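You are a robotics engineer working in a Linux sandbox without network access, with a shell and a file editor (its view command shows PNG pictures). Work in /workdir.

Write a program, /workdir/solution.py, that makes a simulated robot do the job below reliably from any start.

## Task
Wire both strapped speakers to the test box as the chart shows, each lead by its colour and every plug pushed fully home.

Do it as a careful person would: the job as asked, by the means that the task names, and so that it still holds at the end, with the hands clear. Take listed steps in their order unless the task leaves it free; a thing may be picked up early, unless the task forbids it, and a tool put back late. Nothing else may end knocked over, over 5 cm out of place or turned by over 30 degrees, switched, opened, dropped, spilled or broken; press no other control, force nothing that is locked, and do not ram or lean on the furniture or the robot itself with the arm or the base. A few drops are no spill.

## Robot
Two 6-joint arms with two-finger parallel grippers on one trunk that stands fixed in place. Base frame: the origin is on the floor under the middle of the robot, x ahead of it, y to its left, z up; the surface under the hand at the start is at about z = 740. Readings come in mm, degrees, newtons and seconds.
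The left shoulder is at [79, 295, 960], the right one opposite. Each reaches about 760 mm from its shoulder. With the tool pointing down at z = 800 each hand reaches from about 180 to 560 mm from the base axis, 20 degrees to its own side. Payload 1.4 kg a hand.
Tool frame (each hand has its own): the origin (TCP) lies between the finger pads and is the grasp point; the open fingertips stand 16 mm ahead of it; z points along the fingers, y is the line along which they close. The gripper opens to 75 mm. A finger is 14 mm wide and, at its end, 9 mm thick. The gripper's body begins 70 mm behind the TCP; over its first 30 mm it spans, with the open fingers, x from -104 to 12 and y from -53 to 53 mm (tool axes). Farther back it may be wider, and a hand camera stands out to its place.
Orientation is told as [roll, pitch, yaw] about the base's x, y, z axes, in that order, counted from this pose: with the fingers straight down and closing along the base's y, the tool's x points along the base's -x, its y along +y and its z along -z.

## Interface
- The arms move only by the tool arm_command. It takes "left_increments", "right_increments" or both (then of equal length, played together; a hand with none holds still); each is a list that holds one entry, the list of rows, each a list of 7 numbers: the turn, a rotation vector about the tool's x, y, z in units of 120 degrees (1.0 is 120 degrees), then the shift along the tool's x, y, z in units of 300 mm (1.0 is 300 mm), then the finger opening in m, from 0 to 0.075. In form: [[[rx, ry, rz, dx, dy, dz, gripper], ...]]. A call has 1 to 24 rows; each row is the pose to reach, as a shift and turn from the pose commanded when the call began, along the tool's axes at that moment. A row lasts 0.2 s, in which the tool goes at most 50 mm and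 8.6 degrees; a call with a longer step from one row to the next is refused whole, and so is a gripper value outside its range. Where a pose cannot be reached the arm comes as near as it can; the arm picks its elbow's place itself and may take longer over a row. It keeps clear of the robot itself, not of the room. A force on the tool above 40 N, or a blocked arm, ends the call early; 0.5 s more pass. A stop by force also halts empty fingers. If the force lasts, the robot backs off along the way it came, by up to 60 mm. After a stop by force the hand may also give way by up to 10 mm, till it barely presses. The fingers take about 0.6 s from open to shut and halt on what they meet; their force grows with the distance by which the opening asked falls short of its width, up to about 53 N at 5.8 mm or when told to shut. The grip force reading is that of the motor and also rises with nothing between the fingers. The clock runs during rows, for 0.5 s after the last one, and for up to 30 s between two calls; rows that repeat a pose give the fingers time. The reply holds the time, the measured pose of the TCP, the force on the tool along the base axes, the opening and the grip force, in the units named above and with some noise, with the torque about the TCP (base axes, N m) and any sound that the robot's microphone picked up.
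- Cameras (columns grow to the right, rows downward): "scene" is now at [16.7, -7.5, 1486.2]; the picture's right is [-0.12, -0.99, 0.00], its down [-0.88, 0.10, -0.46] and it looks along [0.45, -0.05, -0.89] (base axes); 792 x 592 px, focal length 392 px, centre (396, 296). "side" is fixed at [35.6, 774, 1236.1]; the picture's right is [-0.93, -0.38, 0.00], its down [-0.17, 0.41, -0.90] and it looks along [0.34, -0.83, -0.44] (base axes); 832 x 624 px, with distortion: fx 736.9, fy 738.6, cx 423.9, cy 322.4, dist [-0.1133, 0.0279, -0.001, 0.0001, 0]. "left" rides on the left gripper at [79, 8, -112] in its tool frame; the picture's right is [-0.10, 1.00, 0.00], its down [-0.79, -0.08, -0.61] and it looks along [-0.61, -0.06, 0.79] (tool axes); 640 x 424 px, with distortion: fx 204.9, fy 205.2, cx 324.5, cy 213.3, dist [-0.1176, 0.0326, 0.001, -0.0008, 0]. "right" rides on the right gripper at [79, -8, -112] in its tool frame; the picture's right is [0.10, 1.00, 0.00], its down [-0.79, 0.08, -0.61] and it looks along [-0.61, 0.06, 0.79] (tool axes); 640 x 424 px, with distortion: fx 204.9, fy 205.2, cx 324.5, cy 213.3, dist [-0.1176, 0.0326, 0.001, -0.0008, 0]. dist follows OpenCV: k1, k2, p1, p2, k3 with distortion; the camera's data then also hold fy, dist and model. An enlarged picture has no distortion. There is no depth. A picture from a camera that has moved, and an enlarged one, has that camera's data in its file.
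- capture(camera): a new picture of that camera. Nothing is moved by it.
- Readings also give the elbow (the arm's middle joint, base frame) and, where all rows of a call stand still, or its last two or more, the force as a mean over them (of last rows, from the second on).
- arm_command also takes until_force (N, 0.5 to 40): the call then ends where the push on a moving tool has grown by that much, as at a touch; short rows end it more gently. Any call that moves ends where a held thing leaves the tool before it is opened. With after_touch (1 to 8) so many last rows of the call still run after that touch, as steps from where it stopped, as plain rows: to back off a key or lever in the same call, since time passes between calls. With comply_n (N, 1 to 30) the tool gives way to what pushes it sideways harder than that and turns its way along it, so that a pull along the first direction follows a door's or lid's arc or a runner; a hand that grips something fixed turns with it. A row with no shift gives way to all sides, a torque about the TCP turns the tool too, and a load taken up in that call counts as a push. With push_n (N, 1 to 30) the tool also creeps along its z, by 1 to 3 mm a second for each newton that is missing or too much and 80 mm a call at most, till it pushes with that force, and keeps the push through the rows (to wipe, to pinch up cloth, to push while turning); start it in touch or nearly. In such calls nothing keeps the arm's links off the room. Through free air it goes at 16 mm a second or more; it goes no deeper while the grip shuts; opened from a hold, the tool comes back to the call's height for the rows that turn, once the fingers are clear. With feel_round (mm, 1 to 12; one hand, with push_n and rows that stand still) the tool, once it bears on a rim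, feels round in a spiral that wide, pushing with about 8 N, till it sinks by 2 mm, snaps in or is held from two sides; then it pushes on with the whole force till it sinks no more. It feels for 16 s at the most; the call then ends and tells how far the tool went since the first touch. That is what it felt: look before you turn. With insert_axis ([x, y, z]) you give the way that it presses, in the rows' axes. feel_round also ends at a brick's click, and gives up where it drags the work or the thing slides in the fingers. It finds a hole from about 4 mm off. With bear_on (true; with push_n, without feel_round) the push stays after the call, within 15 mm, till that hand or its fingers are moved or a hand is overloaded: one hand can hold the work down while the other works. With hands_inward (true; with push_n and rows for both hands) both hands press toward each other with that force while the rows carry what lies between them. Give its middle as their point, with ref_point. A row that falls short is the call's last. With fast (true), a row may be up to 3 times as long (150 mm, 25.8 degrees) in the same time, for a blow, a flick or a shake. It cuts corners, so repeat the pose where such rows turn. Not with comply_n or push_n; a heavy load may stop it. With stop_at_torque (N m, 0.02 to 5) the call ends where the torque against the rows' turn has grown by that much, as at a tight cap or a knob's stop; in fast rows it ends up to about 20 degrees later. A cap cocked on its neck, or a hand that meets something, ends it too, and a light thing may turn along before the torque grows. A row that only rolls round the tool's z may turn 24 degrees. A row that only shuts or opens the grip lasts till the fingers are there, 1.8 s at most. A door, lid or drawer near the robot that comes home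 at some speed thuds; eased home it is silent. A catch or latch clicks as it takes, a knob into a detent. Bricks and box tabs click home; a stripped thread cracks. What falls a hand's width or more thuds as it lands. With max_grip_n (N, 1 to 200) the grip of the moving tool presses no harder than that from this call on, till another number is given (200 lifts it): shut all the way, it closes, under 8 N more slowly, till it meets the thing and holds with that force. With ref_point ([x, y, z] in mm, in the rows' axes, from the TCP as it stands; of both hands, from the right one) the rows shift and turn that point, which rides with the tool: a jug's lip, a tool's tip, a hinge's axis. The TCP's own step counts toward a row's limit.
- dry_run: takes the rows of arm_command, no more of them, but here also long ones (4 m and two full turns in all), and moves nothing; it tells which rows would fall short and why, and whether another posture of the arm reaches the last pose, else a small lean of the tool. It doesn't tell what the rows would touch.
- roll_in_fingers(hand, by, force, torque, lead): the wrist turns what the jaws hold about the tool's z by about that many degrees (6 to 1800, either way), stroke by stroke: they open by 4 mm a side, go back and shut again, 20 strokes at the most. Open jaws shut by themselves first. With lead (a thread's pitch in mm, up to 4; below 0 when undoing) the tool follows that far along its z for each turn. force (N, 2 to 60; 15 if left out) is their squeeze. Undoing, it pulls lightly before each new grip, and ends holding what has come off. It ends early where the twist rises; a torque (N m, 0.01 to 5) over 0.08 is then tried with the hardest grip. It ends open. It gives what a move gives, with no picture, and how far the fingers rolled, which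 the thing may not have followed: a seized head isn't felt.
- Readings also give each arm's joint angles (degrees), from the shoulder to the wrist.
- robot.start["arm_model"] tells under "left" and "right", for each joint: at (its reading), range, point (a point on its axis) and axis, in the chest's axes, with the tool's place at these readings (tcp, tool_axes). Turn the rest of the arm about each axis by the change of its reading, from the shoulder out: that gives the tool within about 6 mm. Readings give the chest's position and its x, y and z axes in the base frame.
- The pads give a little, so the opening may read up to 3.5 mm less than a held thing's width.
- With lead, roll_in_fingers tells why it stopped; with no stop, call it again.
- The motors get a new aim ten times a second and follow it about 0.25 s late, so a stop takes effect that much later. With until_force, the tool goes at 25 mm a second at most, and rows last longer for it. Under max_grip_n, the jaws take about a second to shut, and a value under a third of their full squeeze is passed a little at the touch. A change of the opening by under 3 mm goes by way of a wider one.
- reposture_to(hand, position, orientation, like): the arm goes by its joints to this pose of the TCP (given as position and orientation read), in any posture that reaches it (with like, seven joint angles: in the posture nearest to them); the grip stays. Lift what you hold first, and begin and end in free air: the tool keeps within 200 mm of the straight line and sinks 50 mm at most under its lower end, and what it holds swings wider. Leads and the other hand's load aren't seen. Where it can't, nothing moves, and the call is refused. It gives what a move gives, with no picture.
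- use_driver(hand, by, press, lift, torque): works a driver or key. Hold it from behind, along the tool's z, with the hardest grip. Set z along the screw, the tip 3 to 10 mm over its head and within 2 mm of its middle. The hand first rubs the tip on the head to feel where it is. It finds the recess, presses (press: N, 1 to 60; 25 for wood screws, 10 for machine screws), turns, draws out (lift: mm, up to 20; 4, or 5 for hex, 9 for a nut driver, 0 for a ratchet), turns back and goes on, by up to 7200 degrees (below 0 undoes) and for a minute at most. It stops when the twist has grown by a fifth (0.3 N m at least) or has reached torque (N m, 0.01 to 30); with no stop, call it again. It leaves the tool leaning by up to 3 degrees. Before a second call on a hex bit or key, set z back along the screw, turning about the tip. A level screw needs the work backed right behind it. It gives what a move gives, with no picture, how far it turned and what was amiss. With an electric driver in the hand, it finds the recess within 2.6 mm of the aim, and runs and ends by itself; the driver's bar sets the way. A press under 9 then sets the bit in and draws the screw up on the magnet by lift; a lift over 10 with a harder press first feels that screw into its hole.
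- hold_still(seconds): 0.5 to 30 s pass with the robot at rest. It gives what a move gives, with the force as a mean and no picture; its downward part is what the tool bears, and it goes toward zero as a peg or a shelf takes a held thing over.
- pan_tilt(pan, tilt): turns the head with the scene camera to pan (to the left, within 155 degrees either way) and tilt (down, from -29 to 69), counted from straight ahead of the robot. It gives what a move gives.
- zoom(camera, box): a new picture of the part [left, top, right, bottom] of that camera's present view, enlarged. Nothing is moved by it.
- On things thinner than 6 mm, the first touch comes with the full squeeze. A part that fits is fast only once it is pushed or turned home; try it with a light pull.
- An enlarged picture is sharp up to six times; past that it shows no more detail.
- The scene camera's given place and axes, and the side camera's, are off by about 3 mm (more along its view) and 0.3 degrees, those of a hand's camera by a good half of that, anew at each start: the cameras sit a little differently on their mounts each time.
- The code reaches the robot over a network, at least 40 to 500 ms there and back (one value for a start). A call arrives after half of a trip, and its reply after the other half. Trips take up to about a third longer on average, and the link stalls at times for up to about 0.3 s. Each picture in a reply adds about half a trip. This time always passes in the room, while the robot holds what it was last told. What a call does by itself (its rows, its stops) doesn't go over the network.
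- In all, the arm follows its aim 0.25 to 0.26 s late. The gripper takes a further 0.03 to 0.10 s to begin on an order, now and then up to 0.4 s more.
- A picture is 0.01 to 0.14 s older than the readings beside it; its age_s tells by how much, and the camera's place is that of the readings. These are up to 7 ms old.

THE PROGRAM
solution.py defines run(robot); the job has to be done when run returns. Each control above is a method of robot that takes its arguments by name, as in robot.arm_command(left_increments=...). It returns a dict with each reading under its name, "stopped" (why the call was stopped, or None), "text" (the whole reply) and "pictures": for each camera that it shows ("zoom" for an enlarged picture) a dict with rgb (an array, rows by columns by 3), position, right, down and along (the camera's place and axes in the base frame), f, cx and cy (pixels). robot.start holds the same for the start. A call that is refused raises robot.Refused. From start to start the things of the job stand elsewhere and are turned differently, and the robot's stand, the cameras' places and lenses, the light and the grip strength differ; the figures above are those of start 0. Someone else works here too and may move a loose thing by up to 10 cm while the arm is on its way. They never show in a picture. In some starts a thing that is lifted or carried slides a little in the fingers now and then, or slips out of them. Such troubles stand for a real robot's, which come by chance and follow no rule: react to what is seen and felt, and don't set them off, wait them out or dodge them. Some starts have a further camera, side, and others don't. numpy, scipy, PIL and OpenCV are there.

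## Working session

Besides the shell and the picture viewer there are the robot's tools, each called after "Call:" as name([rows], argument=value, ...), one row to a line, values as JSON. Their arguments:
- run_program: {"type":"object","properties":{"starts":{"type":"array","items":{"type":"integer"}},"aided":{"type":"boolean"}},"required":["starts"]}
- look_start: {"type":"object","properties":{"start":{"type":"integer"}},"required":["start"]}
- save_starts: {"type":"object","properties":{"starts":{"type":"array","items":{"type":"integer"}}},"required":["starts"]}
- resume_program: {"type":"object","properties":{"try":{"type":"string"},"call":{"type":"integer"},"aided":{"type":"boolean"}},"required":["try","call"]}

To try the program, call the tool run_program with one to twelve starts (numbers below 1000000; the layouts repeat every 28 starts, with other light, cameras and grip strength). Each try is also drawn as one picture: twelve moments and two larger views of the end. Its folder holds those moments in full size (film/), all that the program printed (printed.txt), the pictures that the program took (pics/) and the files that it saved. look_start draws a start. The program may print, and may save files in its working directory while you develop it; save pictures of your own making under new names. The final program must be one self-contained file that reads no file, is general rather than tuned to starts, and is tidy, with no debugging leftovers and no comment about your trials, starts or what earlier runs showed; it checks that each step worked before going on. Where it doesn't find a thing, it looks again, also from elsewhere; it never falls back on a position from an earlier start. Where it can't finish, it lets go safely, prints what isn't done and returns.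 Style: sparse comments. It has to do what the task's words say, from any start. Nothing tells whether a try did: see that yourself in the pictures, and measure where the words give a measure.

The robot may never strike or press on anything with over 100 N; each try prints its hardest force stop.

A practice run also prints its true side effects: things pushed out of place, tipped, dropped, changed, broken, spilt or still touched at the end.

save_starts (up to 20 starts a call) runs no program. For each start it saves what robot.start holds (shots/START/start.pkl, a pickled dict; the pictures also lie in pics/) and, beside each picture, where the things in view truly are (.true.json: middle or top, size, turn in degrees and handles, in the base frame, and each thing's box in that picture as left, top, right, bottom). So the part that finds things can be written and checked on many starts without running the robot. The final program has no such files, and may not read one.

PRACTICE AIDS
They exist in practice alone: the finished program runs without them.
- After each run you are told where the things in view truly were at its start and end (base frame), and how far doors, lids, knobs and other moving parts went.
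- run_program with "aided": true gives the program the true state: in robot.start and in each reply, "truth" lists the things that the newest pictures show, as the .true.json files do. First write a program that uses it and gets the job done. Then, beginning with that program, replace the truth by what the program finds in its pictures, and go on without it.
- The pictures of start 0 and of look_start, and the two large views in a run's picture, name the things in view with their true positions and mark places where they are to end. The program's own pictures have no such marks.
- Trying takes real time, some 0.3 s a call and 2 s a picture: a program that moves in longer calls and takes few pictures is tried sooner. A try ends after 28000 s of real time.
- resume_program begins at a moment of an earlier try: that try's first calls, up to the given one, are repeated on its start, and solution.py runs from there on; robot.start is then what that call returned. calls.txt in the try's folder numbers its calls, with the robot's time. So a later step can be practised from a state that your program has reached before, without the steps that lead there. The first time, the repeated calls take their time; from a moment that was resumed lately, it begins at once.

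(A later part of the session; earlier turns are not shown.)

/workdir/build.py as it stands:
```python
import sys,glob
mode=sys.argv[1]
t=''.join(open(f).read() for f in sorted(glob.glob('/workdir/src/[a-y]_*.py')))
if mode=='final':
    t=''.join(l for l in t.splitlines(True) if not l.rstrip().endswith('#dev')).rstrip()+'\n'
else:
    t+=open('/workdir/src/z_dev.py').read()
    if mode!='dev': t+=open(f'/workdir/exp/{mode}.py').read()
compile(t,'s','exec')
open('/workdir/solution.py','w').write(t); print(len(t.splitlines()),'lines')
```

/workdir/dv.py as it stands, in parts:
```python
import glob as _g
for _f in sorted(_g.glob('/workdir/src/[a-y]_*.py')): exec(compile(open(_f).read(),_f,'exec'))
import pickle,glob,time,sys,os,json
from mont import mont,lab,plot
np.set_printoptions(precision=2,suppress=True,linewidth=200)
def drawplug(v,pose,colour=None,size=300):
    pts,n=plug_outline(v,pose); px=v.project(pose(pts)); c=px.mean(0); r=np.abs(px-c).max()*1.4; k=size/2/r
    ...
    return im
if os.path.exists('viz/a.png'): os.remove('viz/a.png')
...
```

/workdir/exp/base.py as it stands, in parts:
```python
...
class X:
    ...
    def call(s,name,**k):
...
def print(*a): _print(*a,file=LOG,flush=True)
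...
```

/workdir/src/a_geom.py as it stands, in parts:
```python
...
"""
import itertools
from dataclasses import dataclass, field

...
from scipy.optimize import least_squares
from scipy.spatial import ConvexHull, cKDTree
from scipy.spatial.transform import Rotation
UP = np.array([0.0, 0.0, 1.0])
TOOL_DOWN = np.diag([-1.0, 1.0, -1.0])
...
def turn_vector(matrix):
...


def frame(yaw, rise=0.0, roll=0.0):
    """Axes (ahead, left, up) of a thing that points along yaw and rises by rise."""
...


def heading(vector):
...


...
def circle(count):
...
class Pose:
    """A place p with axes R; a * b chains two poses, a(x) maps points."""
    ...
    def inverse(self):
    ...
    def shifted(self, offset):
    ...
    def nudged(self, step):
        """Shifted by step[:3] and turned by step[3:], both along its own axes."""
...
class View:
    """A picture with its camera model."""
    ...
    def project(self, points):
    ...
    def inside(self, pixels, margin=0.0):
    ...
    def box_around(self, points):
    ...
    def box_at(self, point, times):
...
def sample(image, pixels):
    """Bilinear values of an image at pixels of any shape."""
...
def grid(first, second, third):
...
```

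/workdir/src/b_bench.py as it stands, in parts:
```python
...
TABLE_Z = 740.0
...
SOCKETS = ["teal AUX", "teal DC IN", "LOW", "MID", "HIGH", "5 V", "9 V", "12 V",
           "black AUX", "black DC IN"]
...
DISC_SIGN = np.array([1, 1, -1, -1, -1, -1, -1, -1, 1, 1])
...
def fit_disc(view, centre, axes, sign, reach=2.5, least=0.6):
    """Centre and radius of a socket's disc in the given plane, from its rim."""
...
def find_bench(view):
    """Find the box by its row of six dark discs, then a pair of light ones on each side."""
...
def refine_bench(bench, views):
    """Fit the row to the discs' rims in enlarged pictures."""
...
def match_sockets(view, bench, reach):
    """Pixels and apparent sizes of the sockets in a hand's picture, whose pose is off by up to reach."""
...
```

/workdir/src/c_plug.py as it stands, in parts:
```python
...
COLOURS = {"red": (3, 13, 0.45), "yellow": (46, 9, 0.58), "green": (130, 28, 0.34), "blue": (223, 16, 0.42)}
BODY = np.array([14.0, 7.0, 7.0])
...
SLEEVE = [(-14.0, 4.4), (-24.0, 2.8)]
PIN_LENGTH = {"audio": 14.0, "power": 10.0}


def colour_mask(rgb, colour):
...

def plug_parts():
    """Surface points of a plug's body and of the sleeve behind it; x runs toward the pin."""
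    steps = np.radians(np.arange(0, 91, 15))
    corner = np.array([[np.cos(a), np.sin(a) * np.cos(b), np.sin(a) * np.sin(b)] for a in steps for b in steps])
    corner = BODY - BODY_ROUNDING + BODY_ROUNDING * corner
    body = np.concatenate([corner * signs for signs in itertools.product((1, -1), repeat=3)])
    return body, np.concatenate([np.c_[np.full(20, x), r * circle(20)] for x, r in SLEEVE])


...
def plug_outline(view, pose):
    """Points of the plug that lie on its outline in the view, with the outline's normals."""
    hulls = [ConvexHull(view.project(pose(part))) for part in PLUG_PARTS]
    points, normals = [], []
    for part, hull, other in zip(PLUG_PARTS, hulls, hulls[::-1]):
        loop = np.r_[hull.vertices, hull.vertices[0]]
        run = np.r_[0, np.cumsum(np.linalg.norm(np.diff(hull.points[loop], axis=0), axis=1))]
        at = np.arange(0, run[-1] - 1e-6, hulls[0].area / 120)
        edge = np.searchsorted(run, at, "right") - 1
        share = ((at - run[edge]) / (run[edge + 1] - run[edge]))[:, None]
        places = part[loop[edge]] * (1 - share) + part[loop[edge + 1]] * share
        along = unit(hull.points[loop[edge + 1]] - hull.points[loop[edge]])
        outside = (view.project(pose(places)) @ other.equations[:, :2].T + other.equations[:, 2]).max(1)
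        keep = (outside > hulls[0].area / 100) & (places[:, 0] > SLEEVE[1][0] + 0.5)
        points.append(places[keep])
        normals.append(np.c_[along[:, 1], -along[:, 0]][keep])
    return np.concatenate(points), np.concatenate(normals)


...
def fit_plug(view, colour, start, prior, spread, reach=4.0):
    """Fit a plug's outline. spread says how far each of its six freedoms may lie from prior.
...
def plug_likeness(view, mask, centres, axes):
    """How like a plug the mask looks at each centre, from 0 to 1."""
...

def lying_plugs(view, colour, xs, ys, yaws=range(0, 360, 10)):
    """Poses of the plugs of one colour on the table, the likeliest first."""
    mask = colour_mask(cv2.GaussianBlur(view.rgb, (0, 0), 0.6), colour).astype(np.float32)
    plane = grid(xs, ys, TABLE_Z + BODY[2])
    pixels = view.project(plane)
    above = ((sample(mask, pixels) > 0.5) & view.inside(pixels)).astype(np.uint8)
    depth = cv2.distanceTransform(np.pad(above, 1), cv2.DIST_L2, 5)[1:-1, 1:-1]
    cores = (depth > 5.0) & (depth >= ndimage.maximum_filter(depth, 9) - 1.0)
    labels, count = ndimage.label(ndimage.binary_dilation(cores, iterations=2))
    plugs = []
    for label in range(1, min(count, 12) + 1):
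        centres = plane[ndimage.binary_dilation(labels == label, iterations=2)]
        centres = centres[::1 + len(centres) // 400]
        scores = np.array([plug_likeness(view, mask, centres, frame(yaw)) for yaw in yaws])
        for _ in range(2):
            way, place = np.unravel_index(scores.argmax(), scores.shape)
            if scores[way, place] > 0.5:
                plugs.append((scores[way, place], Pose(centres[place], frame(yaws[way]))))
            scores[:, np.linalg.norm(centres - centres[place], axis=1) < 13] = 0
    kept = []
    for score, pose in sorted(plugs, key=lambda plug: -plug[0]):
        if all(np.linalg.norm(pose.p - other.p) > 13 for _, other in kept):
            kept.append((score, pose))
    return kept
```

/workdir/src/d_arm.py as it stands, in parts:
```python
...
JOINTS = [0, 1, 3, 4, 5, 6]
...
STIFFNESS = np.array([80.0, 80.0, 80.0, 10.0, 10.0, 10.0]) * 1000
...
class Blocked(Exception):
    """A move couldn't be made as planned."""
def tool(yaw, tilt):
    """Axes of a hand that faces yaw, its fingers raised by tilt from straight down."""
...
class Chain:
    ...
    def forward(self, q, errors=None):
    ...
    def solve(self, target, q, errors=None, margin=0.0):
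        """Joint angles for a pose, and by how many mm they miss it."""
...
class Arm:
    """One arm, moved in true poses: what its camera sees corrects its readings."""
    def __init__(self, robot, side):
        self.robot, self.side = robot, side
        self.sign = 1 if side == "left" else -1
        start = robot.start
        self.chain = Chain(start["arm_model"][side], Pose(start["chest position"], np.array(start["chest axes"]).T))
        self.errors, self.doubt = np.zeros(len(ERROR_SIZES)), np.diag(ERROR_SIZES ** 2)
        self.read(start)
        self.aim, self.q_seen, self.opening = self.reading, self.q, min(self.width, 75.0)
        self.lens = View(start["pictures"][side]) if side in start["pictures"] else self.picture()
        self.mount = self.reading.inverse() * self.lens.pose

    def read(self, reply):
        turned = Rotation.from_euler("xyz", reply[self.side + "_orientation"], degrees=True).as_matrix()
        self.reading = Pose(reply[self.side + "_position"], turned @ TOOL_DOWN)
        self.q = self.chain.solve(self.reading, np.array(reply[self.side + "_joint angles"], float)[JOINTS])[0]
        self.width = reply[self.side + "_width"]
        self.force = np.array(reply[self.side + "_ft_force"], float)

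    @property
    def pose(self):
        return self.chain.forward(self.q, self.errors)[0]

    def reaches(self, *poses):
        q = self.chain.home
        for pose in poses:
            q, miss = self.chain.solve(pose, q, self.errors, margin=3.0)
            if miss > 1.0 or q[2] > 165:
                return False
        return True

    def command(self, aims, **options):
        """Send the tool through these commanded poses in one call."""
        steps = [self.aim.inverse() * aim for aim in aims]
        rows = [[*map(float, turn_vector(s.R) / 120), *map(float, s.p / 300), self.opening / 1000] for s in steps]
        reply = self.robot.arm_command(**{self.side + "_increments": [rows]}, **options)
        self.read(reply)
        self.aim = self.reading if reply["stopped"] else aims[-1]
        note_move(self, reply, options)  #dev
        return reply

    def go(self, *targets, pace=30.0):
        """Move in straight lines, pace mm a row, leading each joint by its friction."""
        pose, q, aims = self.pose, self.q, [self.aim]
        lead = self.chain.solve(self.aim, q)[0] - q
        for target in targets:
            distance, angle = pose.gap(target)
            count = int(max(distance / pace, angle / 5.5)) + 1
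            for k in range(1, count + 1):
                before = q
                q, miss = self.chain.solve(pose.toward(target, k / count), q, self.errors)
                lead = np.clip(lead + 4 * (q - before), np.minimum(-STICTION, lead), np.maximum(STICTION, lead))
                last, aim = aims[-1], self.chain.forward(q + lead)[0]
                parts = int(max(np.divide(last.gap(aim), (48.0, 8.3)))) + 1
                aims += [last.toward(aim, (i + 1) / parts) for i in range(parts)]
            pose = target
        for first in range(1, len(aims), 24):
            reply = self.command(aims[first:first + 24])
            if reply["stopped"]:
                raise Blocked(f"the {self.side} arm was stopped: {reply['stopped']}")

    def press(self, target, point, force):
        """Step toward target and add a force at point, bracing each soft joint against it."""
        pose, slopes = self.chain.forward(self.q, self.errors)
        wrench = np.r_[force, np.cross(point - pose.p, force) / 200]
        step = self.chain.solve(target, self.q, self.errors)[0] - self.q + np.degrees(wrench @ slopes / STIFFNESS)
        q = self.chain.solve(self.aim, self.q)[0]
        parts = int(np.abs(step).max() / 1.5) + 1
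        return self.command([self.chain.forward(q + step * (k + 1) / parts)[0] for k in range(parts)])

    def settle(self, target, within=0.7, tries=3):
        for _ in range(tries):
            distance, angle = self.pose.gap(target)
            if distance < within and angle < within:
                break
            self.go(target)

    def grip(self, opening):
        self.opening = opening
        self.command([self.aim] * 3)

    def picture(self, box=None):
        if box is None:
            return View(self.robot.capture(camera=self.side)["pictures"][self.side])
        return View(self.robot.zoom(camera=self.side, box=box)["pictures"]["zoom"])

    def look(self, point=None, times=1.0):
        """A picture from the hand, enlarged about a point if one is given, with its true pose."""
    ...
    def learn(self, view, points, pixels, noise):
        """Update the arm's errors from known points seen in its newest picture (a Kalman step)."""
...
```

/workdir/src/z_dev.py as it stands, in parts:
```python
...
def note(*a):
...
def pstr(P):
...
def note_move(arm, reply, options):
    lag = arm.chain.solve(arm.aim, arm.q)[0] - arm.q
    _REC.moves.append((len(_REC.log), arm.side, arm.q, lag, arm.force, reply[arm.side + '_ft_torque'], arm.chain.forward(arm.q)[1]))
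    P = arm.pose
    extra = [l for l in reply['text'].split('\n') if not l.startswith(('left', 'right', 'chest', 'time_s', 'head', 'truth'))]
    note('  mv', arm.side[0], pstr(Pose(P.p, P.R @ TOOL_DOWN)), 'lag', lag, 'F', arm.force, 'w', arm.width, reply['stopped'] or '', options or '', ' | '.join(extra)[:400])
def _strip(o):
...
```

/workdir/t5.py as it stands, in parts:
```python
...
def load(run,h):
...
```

View /workdir/viz/a.png

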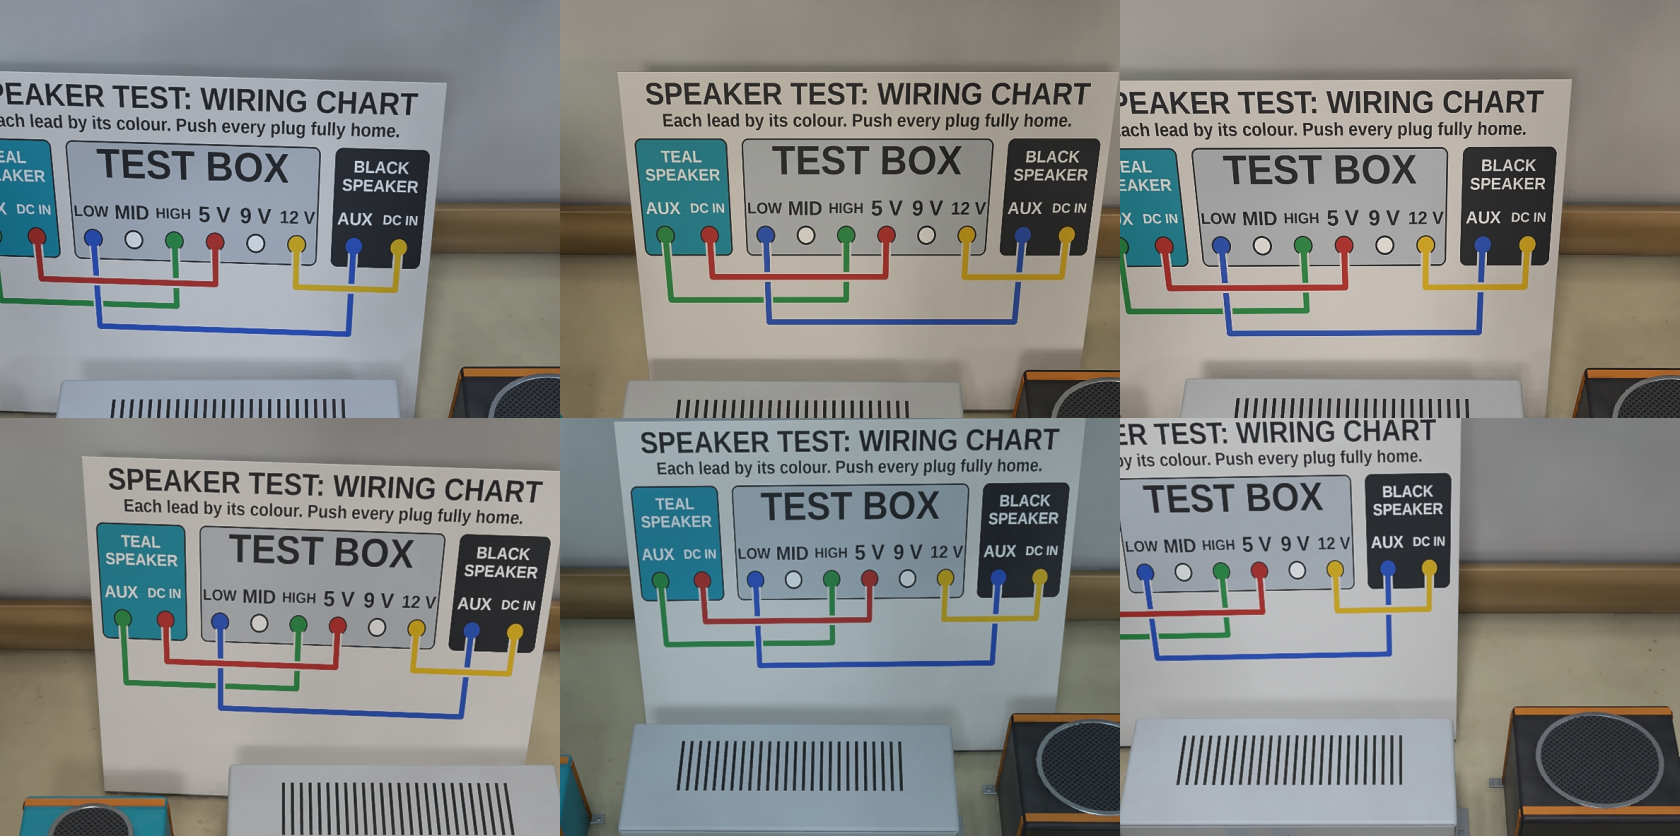

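```bash
cd /workdir; python - <<'E'
t=open('src/d_arm.py').read()
i=t.index("    def read(self, reply):"); j=t.index("    def go(self, *targets")
t=t[:i]+'''    def read(self, reply):
        turned = Rotation.from_euler("xyz", reply[self.side + "_orientation"], degrees=True).as_matrix()
        self.reading = Pose(reply[self.side + "_position"], turned @ TOOL_DOWN)
        self.angles = [float(angle) for angle in reply[self.side + "_joint angles"]]
        self.q = self.chain.solve(self.reading, np.array(self.angles)[JOINTS])[0]
        self.width = reply[self.side + "_width"]
        self.heard += reply.get("heard", "")

    @property
    def pose(self):
        return self.chain.forward(self.q, self.errors)[0]

    def reaches(self, *poses, elbow=15.0):
        """Whether the joints allow these poses, with the elbow bent by that much at least."""
        q = self.chain.home
        for pose in poses:
            q, miss = self.chain.solve(pose, q, self.errors, margin=3.0)
            if miss > 1.0 or not elbow < q[2] < 168:
                return False
        return True

    def can_go(self, *poses):
        """Whether the robot lets the arm pass through these poses from where it is."""
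        q, aims = self.q, []
        for pose in poses:
            q = self.chain.solve(pose, q, self.errors)[0]
            aims.append(self.chain.forward(q)[0])
        return "fall short" not in self.robot.dry_run(**self.rows(aims))["text"]

    def rows(self, aims):
        steps = [self.aim.inverse() * aim for aim in aims]
        rows = [[*map(float, turn_vector(s.R) / 120), *map(float, s.p / 300), self.opening / 1000] for s in steps]
        return {self.side + "_increments": [rows]}

    def command(self, aims, **options):
        """Send the tool through these commanded poses in one call. Returns why it stopped, if it did."""
        reply = self.robot.arm_command(**self.rows(aims), **options)
        self.read(reply)
        trouble = reply["stopped"] or ("out of reach" if "out of reach" in reply["text"] else None)
        self.aim = self.reading if trouble else aims[-1]
        note_move(self, reply, options)  #dev
        return trouble

    def relax(self, shift=(0, 0, 0)):
        """Take all load off the joints and make the commanded pose known again."""
        target = self.reading.shifted(shift)
        orientation = Rotation.from_matrix(target.R @ TOOL_DOWN).as_euler("xyz", degrees=True)
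        reply = self.robot.reposture_to(hand=self.side, position=target.p.tolist(),
                                        orientation=orientation.tolist(), like=self.angles)
        self.read(reply)
        self.aim = self.reading if reply["stopped"] else target
        note_move(self, reply, 'relax')  #dev

'''+t[j:]
t=t.replace('''            reply = self.command(aims[first:first + 24])
            if reply["stopped"]:
                raise Blocked(f"the {self.side} arm was stopped: {reply['stopped']}")
''','''            trouble = self.command(aims[first:first + 24])
            if trouble:
                raise Blocked(f"the {self.side} arm was stopped: {trouble}")
''')
i=t.index("    def press(self"); j=t.index("    def settle(")
t=t[:i]+'''    def bracing(self, point, force):
        """How far each soft joint must be led to bear a force at point without giving way."""
        pose, slopes = self.chain.forward(self.q, self.errors)
        return np.degrees(np.r_[force, np.cross(point - pose.p, force) / 200] @ slopes / STIFFNESS)

    def press(self, target, point, force):
        """Step toward target and add a light force at point."""
        step = self.chain.solve(target, self.q, self.errors)[0] - self.q + self.bracing(point, force)
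        q = self.chain.solve(self.aim, self.q)[0]
        parts = int(np.abs(step).max() / 1.5) + 1
        return self.command([self.chain.forward(q + step * (k + 1) / parts)[0] for k in range(parts)])

    def push(self, point, axis, force, added):
        """Creep along axis till the push is force; the joints are braced for what is added."""
        q, step = self.chain.solve(self.aim, self.q)[0], self.bracing(point, axis * added)
        axis = self.reading.R @ self.pose.R.T @ axis
        aims = [self.chain.forward(q + step * min(1, k / 5))[0] for k in range(1, 17)]
        aims = [aim.shifted(axis * ((self.aim.p - aim.p) @ axis)) for aim in aims]
        return self.command(aims, push_n=force, insert_axis=(axis @ self.aim.R).tolist())

'''+t[j:]
t=t.replace("        self.read(start)\n","        self.heard = \"\"\n        self.read(start)\n")
t=t.replace('''        self.opening = opening
        self.command([self.aim] * 3)
''','''        self.opening = opening
        self.command([self.aim] * 3)

    @property
    def holds_plug(self):
        return self.opening == 0 and 10.0 < self.width < 14.8
''')
open('src/d_arm.py','w').write(t)

t=open('src/z_dev.py').read()
t=t.replace("arm.force, reply[arm.side + '_ft_torque']","reply[arm.side + '_ft_force'], reply[arm.side + '_ft_torque']").replace("'F', arm.force,","'F', reply[arm.side + '_ft_force'],")
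t=t.replace("if not l.startswith(('left', 'right', 'chest', 'time_s', 'head', 'truth'))","if not l.startswith(('left_', 'right_', 'chest', 'time_s', 'head ', 'truth', 'stop')) and 'joints allow' not in l")
open('src/z_dev.py','w').write(t)

t=open('src/c_plug.py').read()
t=t.replace('''PIN_LENGTH = {"audio": 14.0, "power": 10.0}
''','''AUDIO_PIN, POWER_PIN = 14.0, 10.0
CHART_DOTS = np.array([0, 0.11, 0.25, 0.35, 0.45, 0.55, 0.65, 0.75, 0.89, 1])
CHART_WIDTH = 350.0
''')
t=t.replace('''def plug_parts():''','''def read_chart(view, distance):
    """The colour of each wired socket, from the chart's row of ten dots."""
    rgb = cv2.GaussianBlur(view.rgb, (0, 0), 1.0)
    width = CHART_WIDTH * view.f[0] / distance
    dots = []
    for colour in COLOURS:
        depth = cv2.distanceTransform(colour_mask(rgb, colour).astype(np.uint8), cv2.DIST_L2, 5)
        peaks = (depth == ndimage.maximum_filter(depth, int(width / 15))) & (abs(depth / width - 0.023) < 0.011)
        labels, count = ndimage.label(ndimage.binary_dilation(peaks, iterations=3))
        dots += [(c[1], c[0], colour) for c in ndimage.center_of_mass(peaks, labels, range(1, count + 1))]
    dots.sort()
    places = np.array([dot[:2] for dot in dots])
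    for first, last in itertools.combinations(places, 2):
        misses = np.linalg.norm((first + np.outer(CHART_DOTS, last - first))[:, None] - places, axis=2)
        chart = {i: dots[row.argmin()][2] for i, row in enumerate(misses) if row.min() < 0.025 * width}
        if sorted(chart.values()) == sorted(2 * list(COLOURS)) and all(i in chart for i in np.nonzero(DISC_SIGN > 0)[0]):
            return chart
    return None


def lead_masks(view):
    """A mask for each lead; it is closed where another lead crosses it."""
    rgb = cv2.GaussianBlur(view.rgb, (0, 0), 0.6)
    masks = {colour: colour_mask(rgb, colour).astype(np.uint8) for colour in COLOURS}
    size = int(8 * view.f[0] / max(view.pose.p[2] - TABLE_Z, 120)) | 1
    disc = cv2.getStructuringElement(cv2.MORPH_ELLIPSE, (size, size))
    closed = {}
    for colour, mask in masks.items():
        others = cv2.dilate(sum(masks.values()) - mask, np.ones((3, 3), np.uint8))
        closed[colour] = (mask | others & cv2.morphologyEx(mask, cv2.MORPH_CLOSE, disc)).astype(np.float32)
    return closed


def plug_parts():''')
t=t.replace('''def lying_plugs(view, colour, xs, ys, yaws=range(0, 360, 10)):
    """Poses of the plugs of one colour on the table, the likeliest first."""
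    mask = colour_mask(cv2.GaussianBlur(view.rgb, (0, 0), 0.6), colour).astype(np.float32)
    plane = grid(xs, ys, TABLE_Z + BODY[2])''','''def level_plugs(view, mask, xs, ys, z=TABLE_Z + BODY[2], yaws=range(0, 360, 10)):
    """Likeness and pose of each plug that lies level at height z, the likeliest first."""
    plane = grid(xs, ys, z)''')
open('src/c_plug.py','w').write(t)
E
cat > src/e_grip.py <<'E'
# ---------------------------------------------------------------- grips and free room

FINGER = np.array([[7, 16], [-7, 16], [-32, 6], [-51, -12], [-75, -50], [-98, -53], [-98, -70], [12, -70]], float)
PAD = np.array([0.0, 0.0, 12.0])
PLATE_X = 138.0


def loop_points(corners, step=4.0):
    corners = np.asarray(corners, float)
    return np.concatenate([np.linspace(a, b, int(np.linalg.norm(b - a) / step) + 1, endpoint=False)
                           for a, b in zip(corners, np.roll(corners, -1, 0))])


@functools.lru_cache(None)
def hand_points(opening):
    """Points on the edges of the fingers, the gripper's body, its camera and the wrist."""
    def slices(edge, ys):
        return [np.c_[edge[:, 0], y + 0 * edge[:, 0], edge[:, 1]] for y in ys]

    finger = loop_points(FINGER)
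    thickness = np.interp(finger[:, 1], [-50, 16], [15.5, 9])
    return np.concatenate(
        slices(finger, [sign * (opening / 2 + k * thickness) for sign in (1, -1) for k in (0, 0.5, 1)])
        + slices(loop_points([[12, -70], [-104, -70], [-104, -100], [12, -100]], 8), np.linspace(-52, 52, 11))
        + slices([79, -112] + 16 * circle(12), np.linspace(-21, 21, 5))
        + slices(loop_points([[35, -100], [-35, -100], [-35, -200], [35, -200]], 15), (-35, 0, 35)))


@dataclass(frozen=True)
class Grip:
    """How the open hand stands to a lying plug before it shuts."""
    tilt: float = 46.0
    roll: float = 0.0
    swing: float = 0.0
    opening: float = 34.0
    aside: float = 0.0
    ahead: float = -9.0

    @functools.cached_property
    def pose(self):
        axes = frame(self.swing, 0, self.roll) @ tool(0, self.tilt)
        place = np.array([self.ahead, self.aside, 0]) - axes @ PAD
        place[2] = 1.2 - BODY[2] - (hand_points(self.opening) @ axes[2]).min()
        return Pose(place, axes)

    @property
    def held(self):
        """The plug's pose in the hand once the fingers have drawn it straight."""
        return replace(self, swing=180 * round(self.swing / 180), aside=0).pose.inverse()

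    @property
    def fits_socket(self):
        """Only a level hand, far back on the plug, stays off the device's front."""
        return replace(self, opening=Grip.opening) == Grip()

    @property
    def cost(self):
        return (0.6 * (not self.fits_socket) + (46 - self.tilt) / 150 + abs(self.roll) / 14 + abs(self.aside) / 15
                + min(abs(self.swing) / 30, 1.2) + 0.2 * (self.opening < 30) + abs(self.ahead + 3) / 40)


def all_grips():
    spans = [(34, 0), (25, 0), (50, 9), (50, -9), (75, 24), (75, -24)]
    grips = [Grip(tilt, roll, swing, opening, aside, ahead)
             for tilt, roll, swing, (opening, aside), ahead
             in itertools.product((46, 23, 0), (0, 9, -9, 17, -17), (0, 20, -20, 180), spans, (-9, -2, 7))
             if (opening + 9) * np.sin(np.radians(abs(roll))) < 10]
    return sorted(grips, key=lambda grip: grip.cost)


GRIPS = all_grips()


class Ground:
    """A map of the table: how high things stand on it and where cords lie."""
    XS, YS = np.arange(100.0, 760.0, 2), np.arange(-640.0, 640.0, 2)

    def __init__(self, bench, seated, plugs, masks):
        plane = grid(self.XS, self.YS, TABLE_Z + 2)
        x, y, _ = np.moveaxis(bench.pose.inverse()(plane), -1, 0)
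        heights = 160.0 * (plane[..., 0] < PLATE_X)
        along = bench.along
        for left, right, top in ((along[0] + 45, along[1] - 45, 92), (155, -155, 98), (along[8] + 55, along[9] - 55, 102)):
            heights[(x > 0) & (y < left) & (y > right)] = top
        for index in seated:
            arch = np.interp(-x, [42, 110], [55, 0]) * (np.abs(y - along[index]) < 8)
            heights = np.maximum(heights, arch)
        for plug in plugs:
            heights = np.maximum(heights, 14.0 * np.all(np.abs(plug.inverse()(plane)) < BODY, -1))
        self.heights = ndimage.maximum_filter(heights, 3).astype(np.float32)
        self.cords = np.zeros_like(self.heights)
        for view, mask in masks:
            pixels = view.project(plane)
            self.cords = np.maximum(self.cords, sample(mask, pixels) * view.inside(pixels) * (heights < 30))

    def at(self, layer, points):
        return sample(layer, (points[..., 1::-1] - [self.YS[0], self.XS[0]]) / 2)

    def clears(self, pose, opening):
        points = pose(hand_points(opening))
        return np.all(points[:, 2] - TABLE_Z >= self.at(self.heights, points))

    def clutter(self, plugs, grip):
        """Area of cord, in square centimetres, that the fingers would sweep beside each plug."""
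        span = np.arange(-grip.opening / 2 - 10, grip.opening / 2 + 10.1, 2) + grip.aside
        patch = grid(np.arange(-10, 10.1, 2) + grip.ahead, span[np.abs(span) > 11], 0).reshape(-1, 3)
        return 0.04 * self.at(self.cords, np.array([plug(patch) for plug in plugs])).sum(-1)


E
cat > src/f_task.py <<'E'
# ---------------------------------------------------------------- the job

CARRY_Z = 838.0
MAX_ROUNDS = 36


def raised(pose, height):
    return pose.shifted(UP * height)


def at_height(pose, z):
    return raised(pose, z - pose.p[2])


def pin_length(index):
    return POWER_PIN if SOCKETS[index].endswith(("V", "DC IN")) else AUDIO_PIN


@dataclass
class Plan:
    """Pick a plug up and bring it to a socket, or else to a handier spot on the table."""
    colour: str
    plug: Pose
    arm: Arm
    grip: Grip
    socket: int = None
    spot: Pose = None


class Wiring:
    def __init__(self, robot):
        self.robot = robot
        self.arms = [Arm(robot, "left"), Arm(robot, "right")]
        self.chart, self.home, self.setbacks = {}, set(), []
        self.relayed = None

    # ------------------------------------------------------------ looking

    def scene(self, box=None):
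        if box is None:
            return View(self.robot.capture(camera="scene")["pictures"]["scene"])
        return View(self.robot.zoom(camera="scene", box=box)["pictures"]["zoom"])

    def find_things(self):
        """Find the sockets and read the chart, turning the head if the first look fails."""
        for pan, tilt in ((0, 60), (0, 54), (10, 58), (-10, 58)):
            self.robot.pan_tilt(pan=pan, tilt=tilt)
            self.head = self.scene()
            bench = find_bench(self.scene(self.head.box_around([[350, 470, 740], [350, -470, 740], [700, 0, 800]])))
            if bench:
                places = [bench.pose([0, y, 0]) for y in (0, 250, -270)]
                bench = refine_bench(bench, [self.scene(self.head.box_at(p, 2000 / self.head.f[0])) for p in places])
            if bench:
                self.bench, middle = bench, bench.pose([230, 0, 90])
                view = self.scene(self.head.box_at(middle, 1050 / self.head.f[0]))
                self.chart = read_chart(view, (middle - view.pose.p) @ view.pose.R[:, 2]) or {}
                note('bench', pstr(bench.pose), bench.along, self.chart)  #dev
            if self.chart:
                return
        raise Blocked("the sockets or the chart weren't found")

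    def seated_pose(self, index, gap=0.0):
        return self.bench.pose * Pose([-BODY[0] - gap, self.bench.along[index], 0])

    def survey(self, views):
        """Note which plugs stick in their sockets, which lie loose, and what is in the way."""
        masks = [lead_masks(view) for view in views]
        self.seated = set()
        for (index, colour), (view, mask) in itertools.product(self.chart.items(), zip(views, masks)):
            centres = np.array([self.seated_pose(index, gap).p + UP * dz for gap in range(-2, 12) for dz in (0, -2)])
            likeness = plug_likeness(view, mask[colour], centres, self.bench.pose.R).max()
            if view.inside(view.project(centres), 15).all() and likeness > 0.4:
                self.seated.add(index)
        self.home &= self.seated
        self.loose = {}
        xs, ys = np.arange(140.0, self.bench.pose.p[0] - 5), np.arange(-560.0, 560.0)
        for colour in COLOURS:
            wanted, self.loose[colour] = len(self.free_sockets(colour)), []
            found = [(score, plug, view) for view, mask in zip(views, masks) if wanted
                     for score, plug in level_plugs(view, mask[colour], xs, ys)]
            for _, plug, view in sorted(found, key=lambda entry: -entry[0]):
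                if len(self.loose[colour]) < wanted and all(plug.gap(other)[0] > 14 for other in self.loose[colour]):
                    self.loose[colour].append(fit_plug(view, colour, plug, plug, [3, 3, 0.1, 0.1, 0.1, 15], 2.5)[0])
        self.ground = Ground(self.bench, self.seated, sum(self.loose.values(), []),
                             [(view, np.max(list(mask.values()), 0)) for view, mask in zip(views, masks)])
        note('SURVEY seated', sorted(self.seated), 'home', sorted(self.home), ' '.join('%s(%.0f,%.0f|%.0f)' % (c[0], *p.p[:2], heading(p.R[:, 0])) for c in self.loose for p in self.loose[c]))  #dev

    def table_views(self):
        face, middle = self.bench.pose.p[:2]
        return [self.scene(self.head.box_around([[180, middle + y, 740] for y in ys] + [[face + 20, middle, 800]]))
                for ys in ((500, -30), (30, -500))]

    def hidden_views(self):
        """Pictures from the hands of the strip that the robot's own base hides from the head."""
        views = []
        for arm in self.arms:
            for y in (110, 330):
                arm.go(Pose([300, arm.sign * y, 950], tool(0, -8)), pace=40)
                views.append(arm.look([220, arm.sign * y, TABLE_Z], 2))
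            self.park(arm)
        return views

    def sight(self, arm, reach):
        """Correct the arm's idea of its pose by the sockets that its camera sees."""
        view = arm.look()
        matches = match_sockets(view, self.bench, reach)
        note('sockets', [int(i) for i, _, _ in matches])  #dev
        if matches:
            arm.learn(view, self.bench.sockets()[[m[0] for m in matches]], np.array([m[1] for m in matches]), 0.35)
        return len(matches)

    def calibrate(self, arm):
        arm.opening, seen = 0.0, 0
        for x, y, z, yaw, tilt in ((-130, 170, 110, 0, 30), (-120, 60, 60, -50, 30), (-70, 90, 50, 0, 40),
                                   (-70, 230, 50, -10, 40)):
            pose = self.bench.pose * Pose([x, arm.sign * y, z], tool(arm.sign * yaw, tilt))
            if arm.reaches(pose) and arm.can_go(pose):
                arm.go(pose)
                seen += self.sight(arm, 30)
        self.park(arm)
        if seen < 5:
            raise Blocked(f"the {arm.side} hand's camera doesn't find the sockets")

    def gap(self, index):
        """How far a seated plug stands off its socket, as the head sees it."""
        view = self.scene(self.head.box_at(self.bench.socket(index), 6))
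        flush = self.seated_pose(index)
        fits = [fit_plug(view, self.chart[index], self.seated_pose(index, gap), flush, [8, 1, 0.3, 3, 1.5, 3], 2)
                for gap in (0, 4, 8)]
        pose, share = max(fits, key=lambda fit: fit[1])
        note('GAP', index, pstr(flush.inverse() * pose), round(share, 2))  #dev
        return -flush.inverse()(pose.p)[0]

    # ------------------------------------------------------------ planning

    def free_sockets(self, colour):
        return [index for index in self.chart if self.chart[index] == colour and index not in self.seated]

    def servers(self, index):
        """The arms that can push a plug into this socket, the nearer one first."""
        poses = [self.seated_pose(index, gap) * Grip().pose for gap in (55, -3)]
        arms = sorted(self.arms, key=lambda arm: -arm.sign * poses[0].p[1])
        return [arm for arm in arms if arm.reaches(*poses, elbow=30) and arm.can_go(raised(poses[0], 40), *poses)]

    def way_down(self, pose):
        over = at_height(pose, 920)
        return [over.shifted([max(300 - over.p[0], 0), 0, 0]), raised(pose, 100)]

    def can_pick(self, arm, plug, grip):
        pose = plug * grip.pose
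        return (self.ground.clears(pose, grip.opening) and arm.reaches(raised(pose, 100), pose)
                and arm.can_go(*self.way_down(pose), raised(pose, 30), pose))

    def grip_costs(self, plug):
        """The grips that have room at a plug, cheapest first; those that failed there cost more."""
        failed = [grip for place, grip in self.setbacks if place.gap(plug)[0] < 6]
        costs = [(grip.cost + 2.0 * self.ground.clutter([plug], grip)[0] + 0.7 * failed.count(grip), grip)
                 for grip in GRIPS if self.ground.clears(plug * grip.pose, grip.opening)]
        return sorted(costs, key=lambda entry: entry[0])

    def find_spot(self, arm, held, start, takers):
        """A free place where arm can lay a plug down and, if it may be, a taker can pick it up."""
        face = self.bench.pose.p[0]
        spots = [Pose([x, y, TABLE_Z + BODY[2]], frame(yaw)) for x in np.arange(face - 85, max(face - 200, 290), -15)
                 for y in range(-260, 261, 15) for yaw in range(-60, 61, 20)]
        around = grid(np.arange(-30, 35, 3), np.arange(-30, 31, 3), 0).reshape(-1, 3)
        costs = np.array([0.09 * self.ground.at(self.ground.cords, spot(around)).sum() / 2 + start.gap(spot)[0] / 250
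                          + abs(heading(spot.R[:, 0])) / 150 + (spot.p[0] > face - 110) * 0.2 for spot in spots])
        costs += 2.0 * self.ground.clutter(spots, Grip())
        fallback = None
        for spot in (spots[k] for k in np.argsort(costs)[:1500]):
            down, up = spot * held.inverse(), [spot * Pose(R=frame(yaw)) * Grip().pose for yaw in (0, 15, -15)]
            if not (self.ground.clears(down, 34) and all(self.ground.clears(pose, 40) for pose in up)):
                continue
            takes = [taker for taker in takers if taker.reaches(*up, elbow=25)]
            if (takes or not fallback) and arm.reaches(at_height(down, CARRY_Z), down):
                if arm.can_go(at_height(down, CARRY_Z), down):
                    if not takers or any(self.can_pick(taker, spot, Grip()) for taker in takes):
                        return spot
                    fallback = fallback or spot
        return fallback

    def plan_for(self, colour, plug):
        """The cheapest plan for a plug, with its cost."""
        def direct(plug, grip, index):
            return [arm for arm in self.served[index] if grip.fits_socket and self.can_pick(arm, plug, grip)]

        # First the socket that the lead's other plug couldn't go to by itself.
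        others = [other for other in self.loose[colour] if other is not plug]
        sockets = sorted(self.free_sockets(colour), key=lambda index: (
            any(arm.reaches(other * Grip().pose) for other in others for arm in self.served[index]),
            np.linalg.norm(self.bench.socket(index) - plug.p)))
        for cost, grip in self.grip_costs(plug)[:60]:
            for index in sockets:
                for arm in direct(plug, grip, index):
                    return cost, Plan(colour, plug, arm, grip, socket=index)
            for arm in sorted(self.arms, key=lambda arm: arm.sign * plug.R[1, 0]):
                if self.can_pick(arm, plug, grip):
                    return cost, Plan(colour, plug, arm, grip, socket=None if sockets else 0), sockets[0]
        return None

    def choose(self):
        """The next plan: plugs near the devices first, since seated plugs would bar the way to them."""
        queue = []
        for colour, plugs in self.loose.items():
            for plug in plugs:
                rank = self.bench.pose.p[0] - plug.p[0]
                if self.relayed and self.relayed.colour == colour and self.relayed.spot.gap(plug)[0] < 25:
                    rank = min(rank, 70)
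                rank += 150 * self.ground.clutter([plug], Grip())[0]
                rank += 60 * sum(place.gap(plug)[0] < 6 for place, _ in self.setbacks)
                queue.append((rank, colour, plug))
        for _, colour, plug in sorted(queue, key=lambda entry: entry[0]):
            plan = self.plan_for(colour, plug)
            if plan:
                return plan
        return None

E
python - <<'E'
t=open('/workdir/src/f_task.py').read()
i=t.index("    def plan_for("); j=t.index("    def choose(")
t=t[:i]+'''    def plan_for(self, colour, plug):
        # The socket that the lead's other plug couldn't go straight to comes first.
        others = [other for other in self.loose[colour] if other is not plug]
        sockets = sorted(self.free_sockets(colour), key=lambda index: (
            any(arm.reaches(other * Grip().pose) for other in others for arm in self.served[index]),
            np.linalg.norm(self.bench.socket(index) - plug.p)))
        for cost, grip in self.grip_costs(plug)[:150]:
            arms = [arm for arm in self.arms if self.can_pick(arm, plug, grip)]
            note('  grip', round(cost, 2), grip, [a.side for a in arms]) if arms else 0  #dev
            for index in sockets if grip.fits_socket else []:
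                for arm in self.served[index]:
                    if arm in arms:
                        return Plan(colour, plug, arm, grip, socket=index)
            for arm in arms:
                spot = self.find_spot(arm, grip.held, plug, self.served[sockets[0]])
                if spot:
                    return Plan(colour, plug, arm, grip, spot=spot)
        return None

'''+t[j:]
t+='''    # ------------------------------------------------------------ handling

    def park(self, arm):
        pose = arm.pose
        arm.go(at_height(pose, max(pose.p[2], 900)).shifted([max(280 - pose.p[0], 0), 0, 0]),
               Pose([260, arm.sign * 450, 1020], tool(0, 0)), pace=40)

    def relocate(self, arm, colour, plug, times, reach):
        """Find a plug again with the hand's camera, near where it should be."""
        view, yaw = arm.look(plug.p, times), heading(plug.R[:, 0])
        span = np.arange(-reach - 12.0, reach + 12.0)
        found = level_plugs(view, lead_masks(view)[colour], plug.p[0] + span, plug.p[1] + span, plug.p[2],
                            yaw + np.arange(-30, 31, 10))
        for start in [pose for _, pose in found] + [plug]:
            pose, share = fit_plug(view, colour, start, start, [8, 8, 4, 3, 3, 15], 2.5)
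            note('plug', pstr(plug.inverse() * pose), round(share, 2), [round(s, 2) for s, _ in found])  #dev
            if share > 0.55 and pose.gap(plug)[0] < reach + 6:
                return Pose(pose.p, frame(heading(pose.R[:, 0])))
        raise Blocked(f"the {colour} plug isn't where it was")

    def take_hold(self, arm, colour, plug, grip):
        """Lower the hand to a plug and shut it. Returns the plug's pose in the hand."""
        arm.opening = grip.opening
        arm.go(*self.way_down(plug * grip.pose))
        plug = self.relocate(arm, colour, plug, 2.5, 16)
        arm.go(raised(plug * grip.pose, 30))
        plug = self.relocate(arm, colour, plug, 4, 8)
        arm.settle(raised(plug * grip.pose, 15), 1.0)
        arm.go(plug * grip.pose, pace=10)
        for tries_left in (2, 1, 0):
            pose, share = fit_plug(arm.look(plug.p, 5), colour, plug, plug, [1.5, 3, 2, 3, 3, 4], 3)
            if share > 0.5:
                plug = Pose(pose.p, frame(heading(pose.R[:, 0])))
            miss = (arm.pose * grip.pose.inverse()).inverse()(plug.p)
            note('plug low', pstr((arm.pose * grip.pose.inverse()).inverse() * pose), round(share, 2))  #dev
            if not tries_left or np.all(np.abs(miss) < [1.3, 2.0, 1.3]):
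                break
            arm.go(plug * grip.pose, pace=10)
        arm.grip(0.0)
        if not arm.holds_plug:
            raise Blocked(f"the fingers shut to {arm.width} mm, not on the {colour} plug")
        return grip.held * Pose(miss * [1, 0, 1])

    def lift(self, arm):
        pose = arm.pose
        clear = np.clip(pose.p[0], 250, self.bench.pose.p[0] - 85) - pose.p[0]
        arm.go(raised(pose, 25), at_height(pose, CARRY_Z - 15).shifted([clear, 0, 0]), pace=20)

    def put_down(self, arm, held, spot):
        pose = spot * held.inverse()
        lowest = min(pose(hand_points(14.0))[:, 2].min() - 2.5, spot.p[2] - BODY[2] - 1.0)
        pose = raised(pose, TABLE_Z - lowest)
        arm.go(at_height(pose, CARRY_Z - 15), raised(pose, 15))
        arm.go(pose, pace=6)
        arm.grip(28.0)
        arm.go(raised(pose, 25), raised(pose, 80))

    def check_hold(self, arm, colour, held):
        """Look at the plug in the fingers. Returns its pose there, as it may have slid."""
        expected = arm.pose * held
        view = arm.look(expected.p, 4.5)
        pose, share = fit_plug(view, colour, expected, expected, [0.6, 1, 1, 0.7, 1, 0.7], 2)
        note('held', pstr(Grip().held.inverse() * arm.pose.inverse() * pose), round(share, 2))  #dev
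        if share < 0.55 or pose.gap(expected)[0] > 1.8:
            starts = [expected.nudged([0, 0, z, 0, pitch, 0]) for z in (0, -4, 4, -8) for pitch in (0, -12, 12)]
            fits = [fit_plug(view, colour, start, expected, [5, 1, 6, 1, 12, 1], 3) for start in starts]
            pose, share = max(fits, key=lambda fit: fit[1] - fit[0].gap(expected)[1] / 200)
            note('SLID', pstr(Grip().held.inverse() * arm.pose.inverse() * pose), round(share, 2))  #dev
        held = arm.pose.inverse() * pose
        fingers = held.inverse()(hand_points(14.0))
        if share < 0.45 or held.gap(Grip().held)[1] > 12 or fingers[fingers[:, 2] < 55, 0].max() > BODY[0] + 3:
            raise Blocked(f"the {colour} plug has shifted in the fingers")
        return held

    def plug_in(self, arm, colour, held, index):
        """Bring a held plug's pin into its socket and push it home."""
        socket, length = Pose(self.bench.socket(index), self.bench.pose.R), BODY[0] + pin_length(index)

        def hand(depth, y=0.0, z=0.0):
            return socket * Pose([depth - length, y, z]) * held.inverse()

        def tip():
            return socket.inverse()((arm.pose * held)([length, 0, 0]))

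        arm.go(at_height(hand(-40), CARRY_Z), hand(-40))
        self.sight(arm, 20)
        for attempt, offset in enumerate([(0, 0), (0, 0), (0, 2), (0, -2), (2, 0), (-2, 0)]):
            if attempt < 2:
                arm.go(hand(-34, 0, -10))
                self.sight(arm, 10)
                disc = fit_disc(arm.look(socket.p, 5), socket.p, socket.R, DISC_SIGN[index], least=0.4)
                note('disc', disc and (disc[0] - socket.p, disc[1]))  #dev
                if disc:
                    socket = Pose(disc[0], socket.R)
                arm.go(hand(-20, *offset), pace=8)
            arm.go(hand(-12, *offset), pace=4)
            self.sight(arm, 10)
            held = self.check_hold(arm, colour, held)
            for depth in (-7, -3, -3, -3):
                if tip()[0] < -5 or np.linalg.norm(tip()[1:] - offset) > 0.9:
                    arm.go(hand(depth, *offset), pace=2)
            for depth in (-0.5, 2, 4):
                arm.go(hand(depth, *offset), pace=2)
                note('tip', tip())  #dev
            if self.push_home(arm, held, socket, index):
                return
            arm.go(hand(-12, *tip()[1:]), pace=4)
        raise Blocked(f"the {colour} plug doesn't enter {SOCKETS[index]}")

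    def push_home(self, arm, held, socket, index):
        """Push harder by steps till the plug snaps in, and let go. False if the pin isn't in the hole."""
        axis, pin = socket.R[:, 0], pin_length(index)

        def tip():
            return (arm.pose * held)([BODY[0] + pin, 0, 0])

        def depth():
            return (tip() - socket.p) @ axis

        arm.heard, braced, entered = "", 0.0, True
        for force in (2.5, 5, 7.5, 8, 11, 14, 16):
            if force < 8:
                level = Pose(tip() - axis * (BODY[0] + pin), socket.R) * held.inverse()
                stopped = arm.press(level, tip(), axis * (force - braced))
            else:
                stopped = arm.push(tip(), axis, force, force - braced)
            braced = 0.0 if stopped else force
            note('push', force, socket.inverse()(tip()), arm.heard)  #dev
            entered = "snap" in arm.heard or depth() > {7.5: 3.5, 8: 6.5, 11: 8.0}.get(force, -np.inf)
            if "snap" in arm.heard or not entered or (stopped and force >= 8):
                break
        arm.relax(-axis * 0.25 * braced)
        if entered:
            if "snap" in arm.heard:
                self.home.add(index)
            self.let_go(arm)
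        return entered

    def let_go(self, arm):
        arm.grip(26.0)
        pose, back = arm.pose, -self.bench.pose.R[:, 0]
        arm.go(pose.shifted(15 * back + 25 * UP), pose.shifted(40 * back + 70 * UP))

    def push_again(self, index, gap):
        """Take a plug that sticks out of its socket by its back and push it home."""
        arm, socket = self.served[index][0], Pose(self.bench.socket(index), self.bench.pose.R)
        held = self.take_hold(arm, self.chart[index], self.seated_pose(index, gap), Grip(tilt=54, opening=26))
        if not self.push_home(arm, held, socket, index):
            self.let_go(arm)

    def carry_out(self, plan):
        self.held = self.take_hold(plan.arm, plan.colour, plan.plug, plan.grip)
        self.lift(plan.arm)
        if plan.spot:
            self.put_down(plan.arm, self.held, plan.spot)
            self.relayed = plan
        else:
            self.plug_in(plan.arm, plan.colour, self.held, plan.socket)

    def recover(self, arm):
        """After trouble: lay down what the hand still carries, open it and lift it."""
        arm.relax()
        pose = arm.pose
        if arm.opening == 0 and arm.width > 3 and pose.p[2] > TABLE_Z + 35:
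            near = max(pose.p[0] - self.bench.pose.p[0] + 85, 0)
            arm.go(pose.shifted([-near, 0, 0]), pace=10)
            spot = self.find_spot(arm, self.held, arm.pose * self.held, [arm])
            if spot:
                self.put_down(arm, self.held, spot)
        arm.grip(max(arm.opening, 30.0))
        arm.go(at_height(arm.pose, max(arm.pose.p[2], 860)))

    # ------------------------------------------------------------ the whole job

    def next_step(self):
        """Look at the table and do the next thing. False when there is nothing more to do."""
        views = self.table_views()
        self.survey(views)
        for index in sorted(self.seated - self.home):
            gap = self.gap(index)
            if gap < 1.0 and index in self.pushed:
                self.home.add(index)
            elif self.pushed.count(index) < 3:
                self.pushed.append(index)
                self.push_again(index, max(gap, 0))
                return True
        if self.seated == set(self.chart):
            proud = {index for index in self.home if self.gap(index) > 2.0 and index not in self.pushed}
            self.home -= proud
            return bool(proud)
        plan = self.choose()
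        if not plan:
            self.survey(views + self.hidden_views())
            plan = self.choose()
        if not plan:
            return False
        note('PLAN', plan.colour, pstr(plan.plug), plan.arm.side, plan.grip, plan.socket, plan.spot and pstr(plan.spot))  #dev
        self.setbacks.append((plan.plug, plan.grip))
        self.carry_out(plan)
        return True

    def do(self):
        for arm in self.arms:
            self.park(arm)
        self.find_things()
        for arm in self.arms:
            self.calibrate(arm)
        self.served = {index: self.servers(index) for index in self.chart}
        note('served', {i: [a.side for a in v] for i, v in self.served.items()})  #dev
        for _ in range(MAX_ROUNDS):
            try:
                if not self.next_step():
                    return
            except Blocked as trouble:
                print("Trying again:", trouble)
                note('TROUBLE', trouble)  #dev
                for arm in self.away():
                    self.recover(arm)
            for arm in self.away():
                self.park(arm)

    def away(self):
        return [arm for arm in self.arms if arm.pose.p[2] < 990 or arm.sign * arm.pose.p[1] < 420]


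'''
t=t.replace("        self.relayed = None\n","        self.relayed, self.held, self.pushed = None, Grip().held, []\n")
open('/workdir/src/f_task.py','w').write(t)
t=open('/workdir/src/a_geom.py').read()
t=t.replace("import itertools\nfrom dataclasses import dataclass, field","import functools\nimport itertools\nfrom dataclasses import dataclass, replace").replace("ConvexHull, cKDTree","ConvexHull")
open('/workdir/src/a_geom.py','w').write(t)
E
cat > src/y_run.py <<'E'
def run(robot):
    job = Wiring(robot)
    try:
        job.do()
    except (Blocked, robot.Refused) as trouble:
        print("Giving up:", trouble)
        note('GIVE UP', trouble)  #dev
    missing = [f"{colour} in {SOCKETS[index]}" for index, colour in job.chart.items() if index not in job.home]
    print("All eight plugs are home." if job.chart and not missing else f"Not done: {', '.join(missing) or 'all'}")
E
python build.py dev
cat > t14.py <<'E'
exec(open('dv.py').read())
for d in sorted(glob.glob('runs/004_*')):
    L=pickle.load(open(d+'/log.pkl','rb')); P={l[0]:View(l[3]) for l in L}
    b=find_bench(P['all']); m=b.pose([230,0,90]); v=P['c']
    print(d,b.pose.p.round(),read_chart(v,(m-v.pose.p)@v.pose.R[:,2]))
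print(len(GRIPS),GRIPS[:4],Grip().pose.p,Grip(tilt=54,opening=26).pose.p)
f=Grip().held.inverse()(hand_points(14.0)); print(f[f[:,2]<55,0].max())
E
python t14.py
```

```text
1317 lines
runs/004_start1 [455.  46. 788.] None
runs/004_start13 [455.  43. 788.] {0: 'green', 1: 'red', 2: 'blue', 4: 'green', 5: 'red', 7: 'yellow', 8: 'blue', 9: 'yellow'}
runs/004_start17 [455.  44. 788.] {0: 'green', 1: 'red', 2: 'blue', 4: 'green', 5: 'red', 7: 'yellow', 8: 'blue', 9: 'yellow'}
runs/004_start19 [ 495. -101.  788.] {0: 'green', 1: 'red', 2: 'blue', 4: 'green', 5: 'red', 7: 'yellow', 8: 'blue', 9: 'yellow'}
runs/004_start21 [545.  46. 788.] {0: 'green', 1: 'red', 2: 'blue', 4: 'green', 5: 'red', 7: 'yellow', 8: 'blue', 9: 'yellow'}
runs/004_start23 [551. 101. 788.] None
runs/004_start26 [544.  48. 788.] None
runs/004_start3 [445.  43. 788.] {0: 'green', 1: 'red', 2: 'blue', 4: 'green', 5: 'red', 7: 'yellow', 8: 'blue', 9: 'yellow'}
runs/004_start4 [549.  45. 788.] {0: 'green', 1: 'red', 2: 'blue', 4: 'green', 5: 'red', 7: 'yellow', 8: 'blue', 9: 'yellow'}
runs/004_start5 [553. -60. 788.] None
runs/004_start7 [452. -51. 788.] None
runs/004_start8 [504. -59. 788.] {0: 'green', 1: 'red', 2: 'blue', 4: 'green', 5: 'red', 7: 'yellow', 8: 'blue', 9: 'yellow'}
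576 [Grip(tilt=46, roll=0, swing=0, opening=34, aside=0, ahead=-9), Grip(tilt=46, roll=0, swing=0, opening=25, aside=0, ahead=-9), Grip(tilt=46, roll=0, swing=0, opening=34, aside=0, ahead=-2), Grip(tilt=23, roll=0, swing=0, opening=34, aside=0, ahead=-2)] [-17.63   0.    10.35] [-18.71   0.     9.27]
9.127651309191911
```

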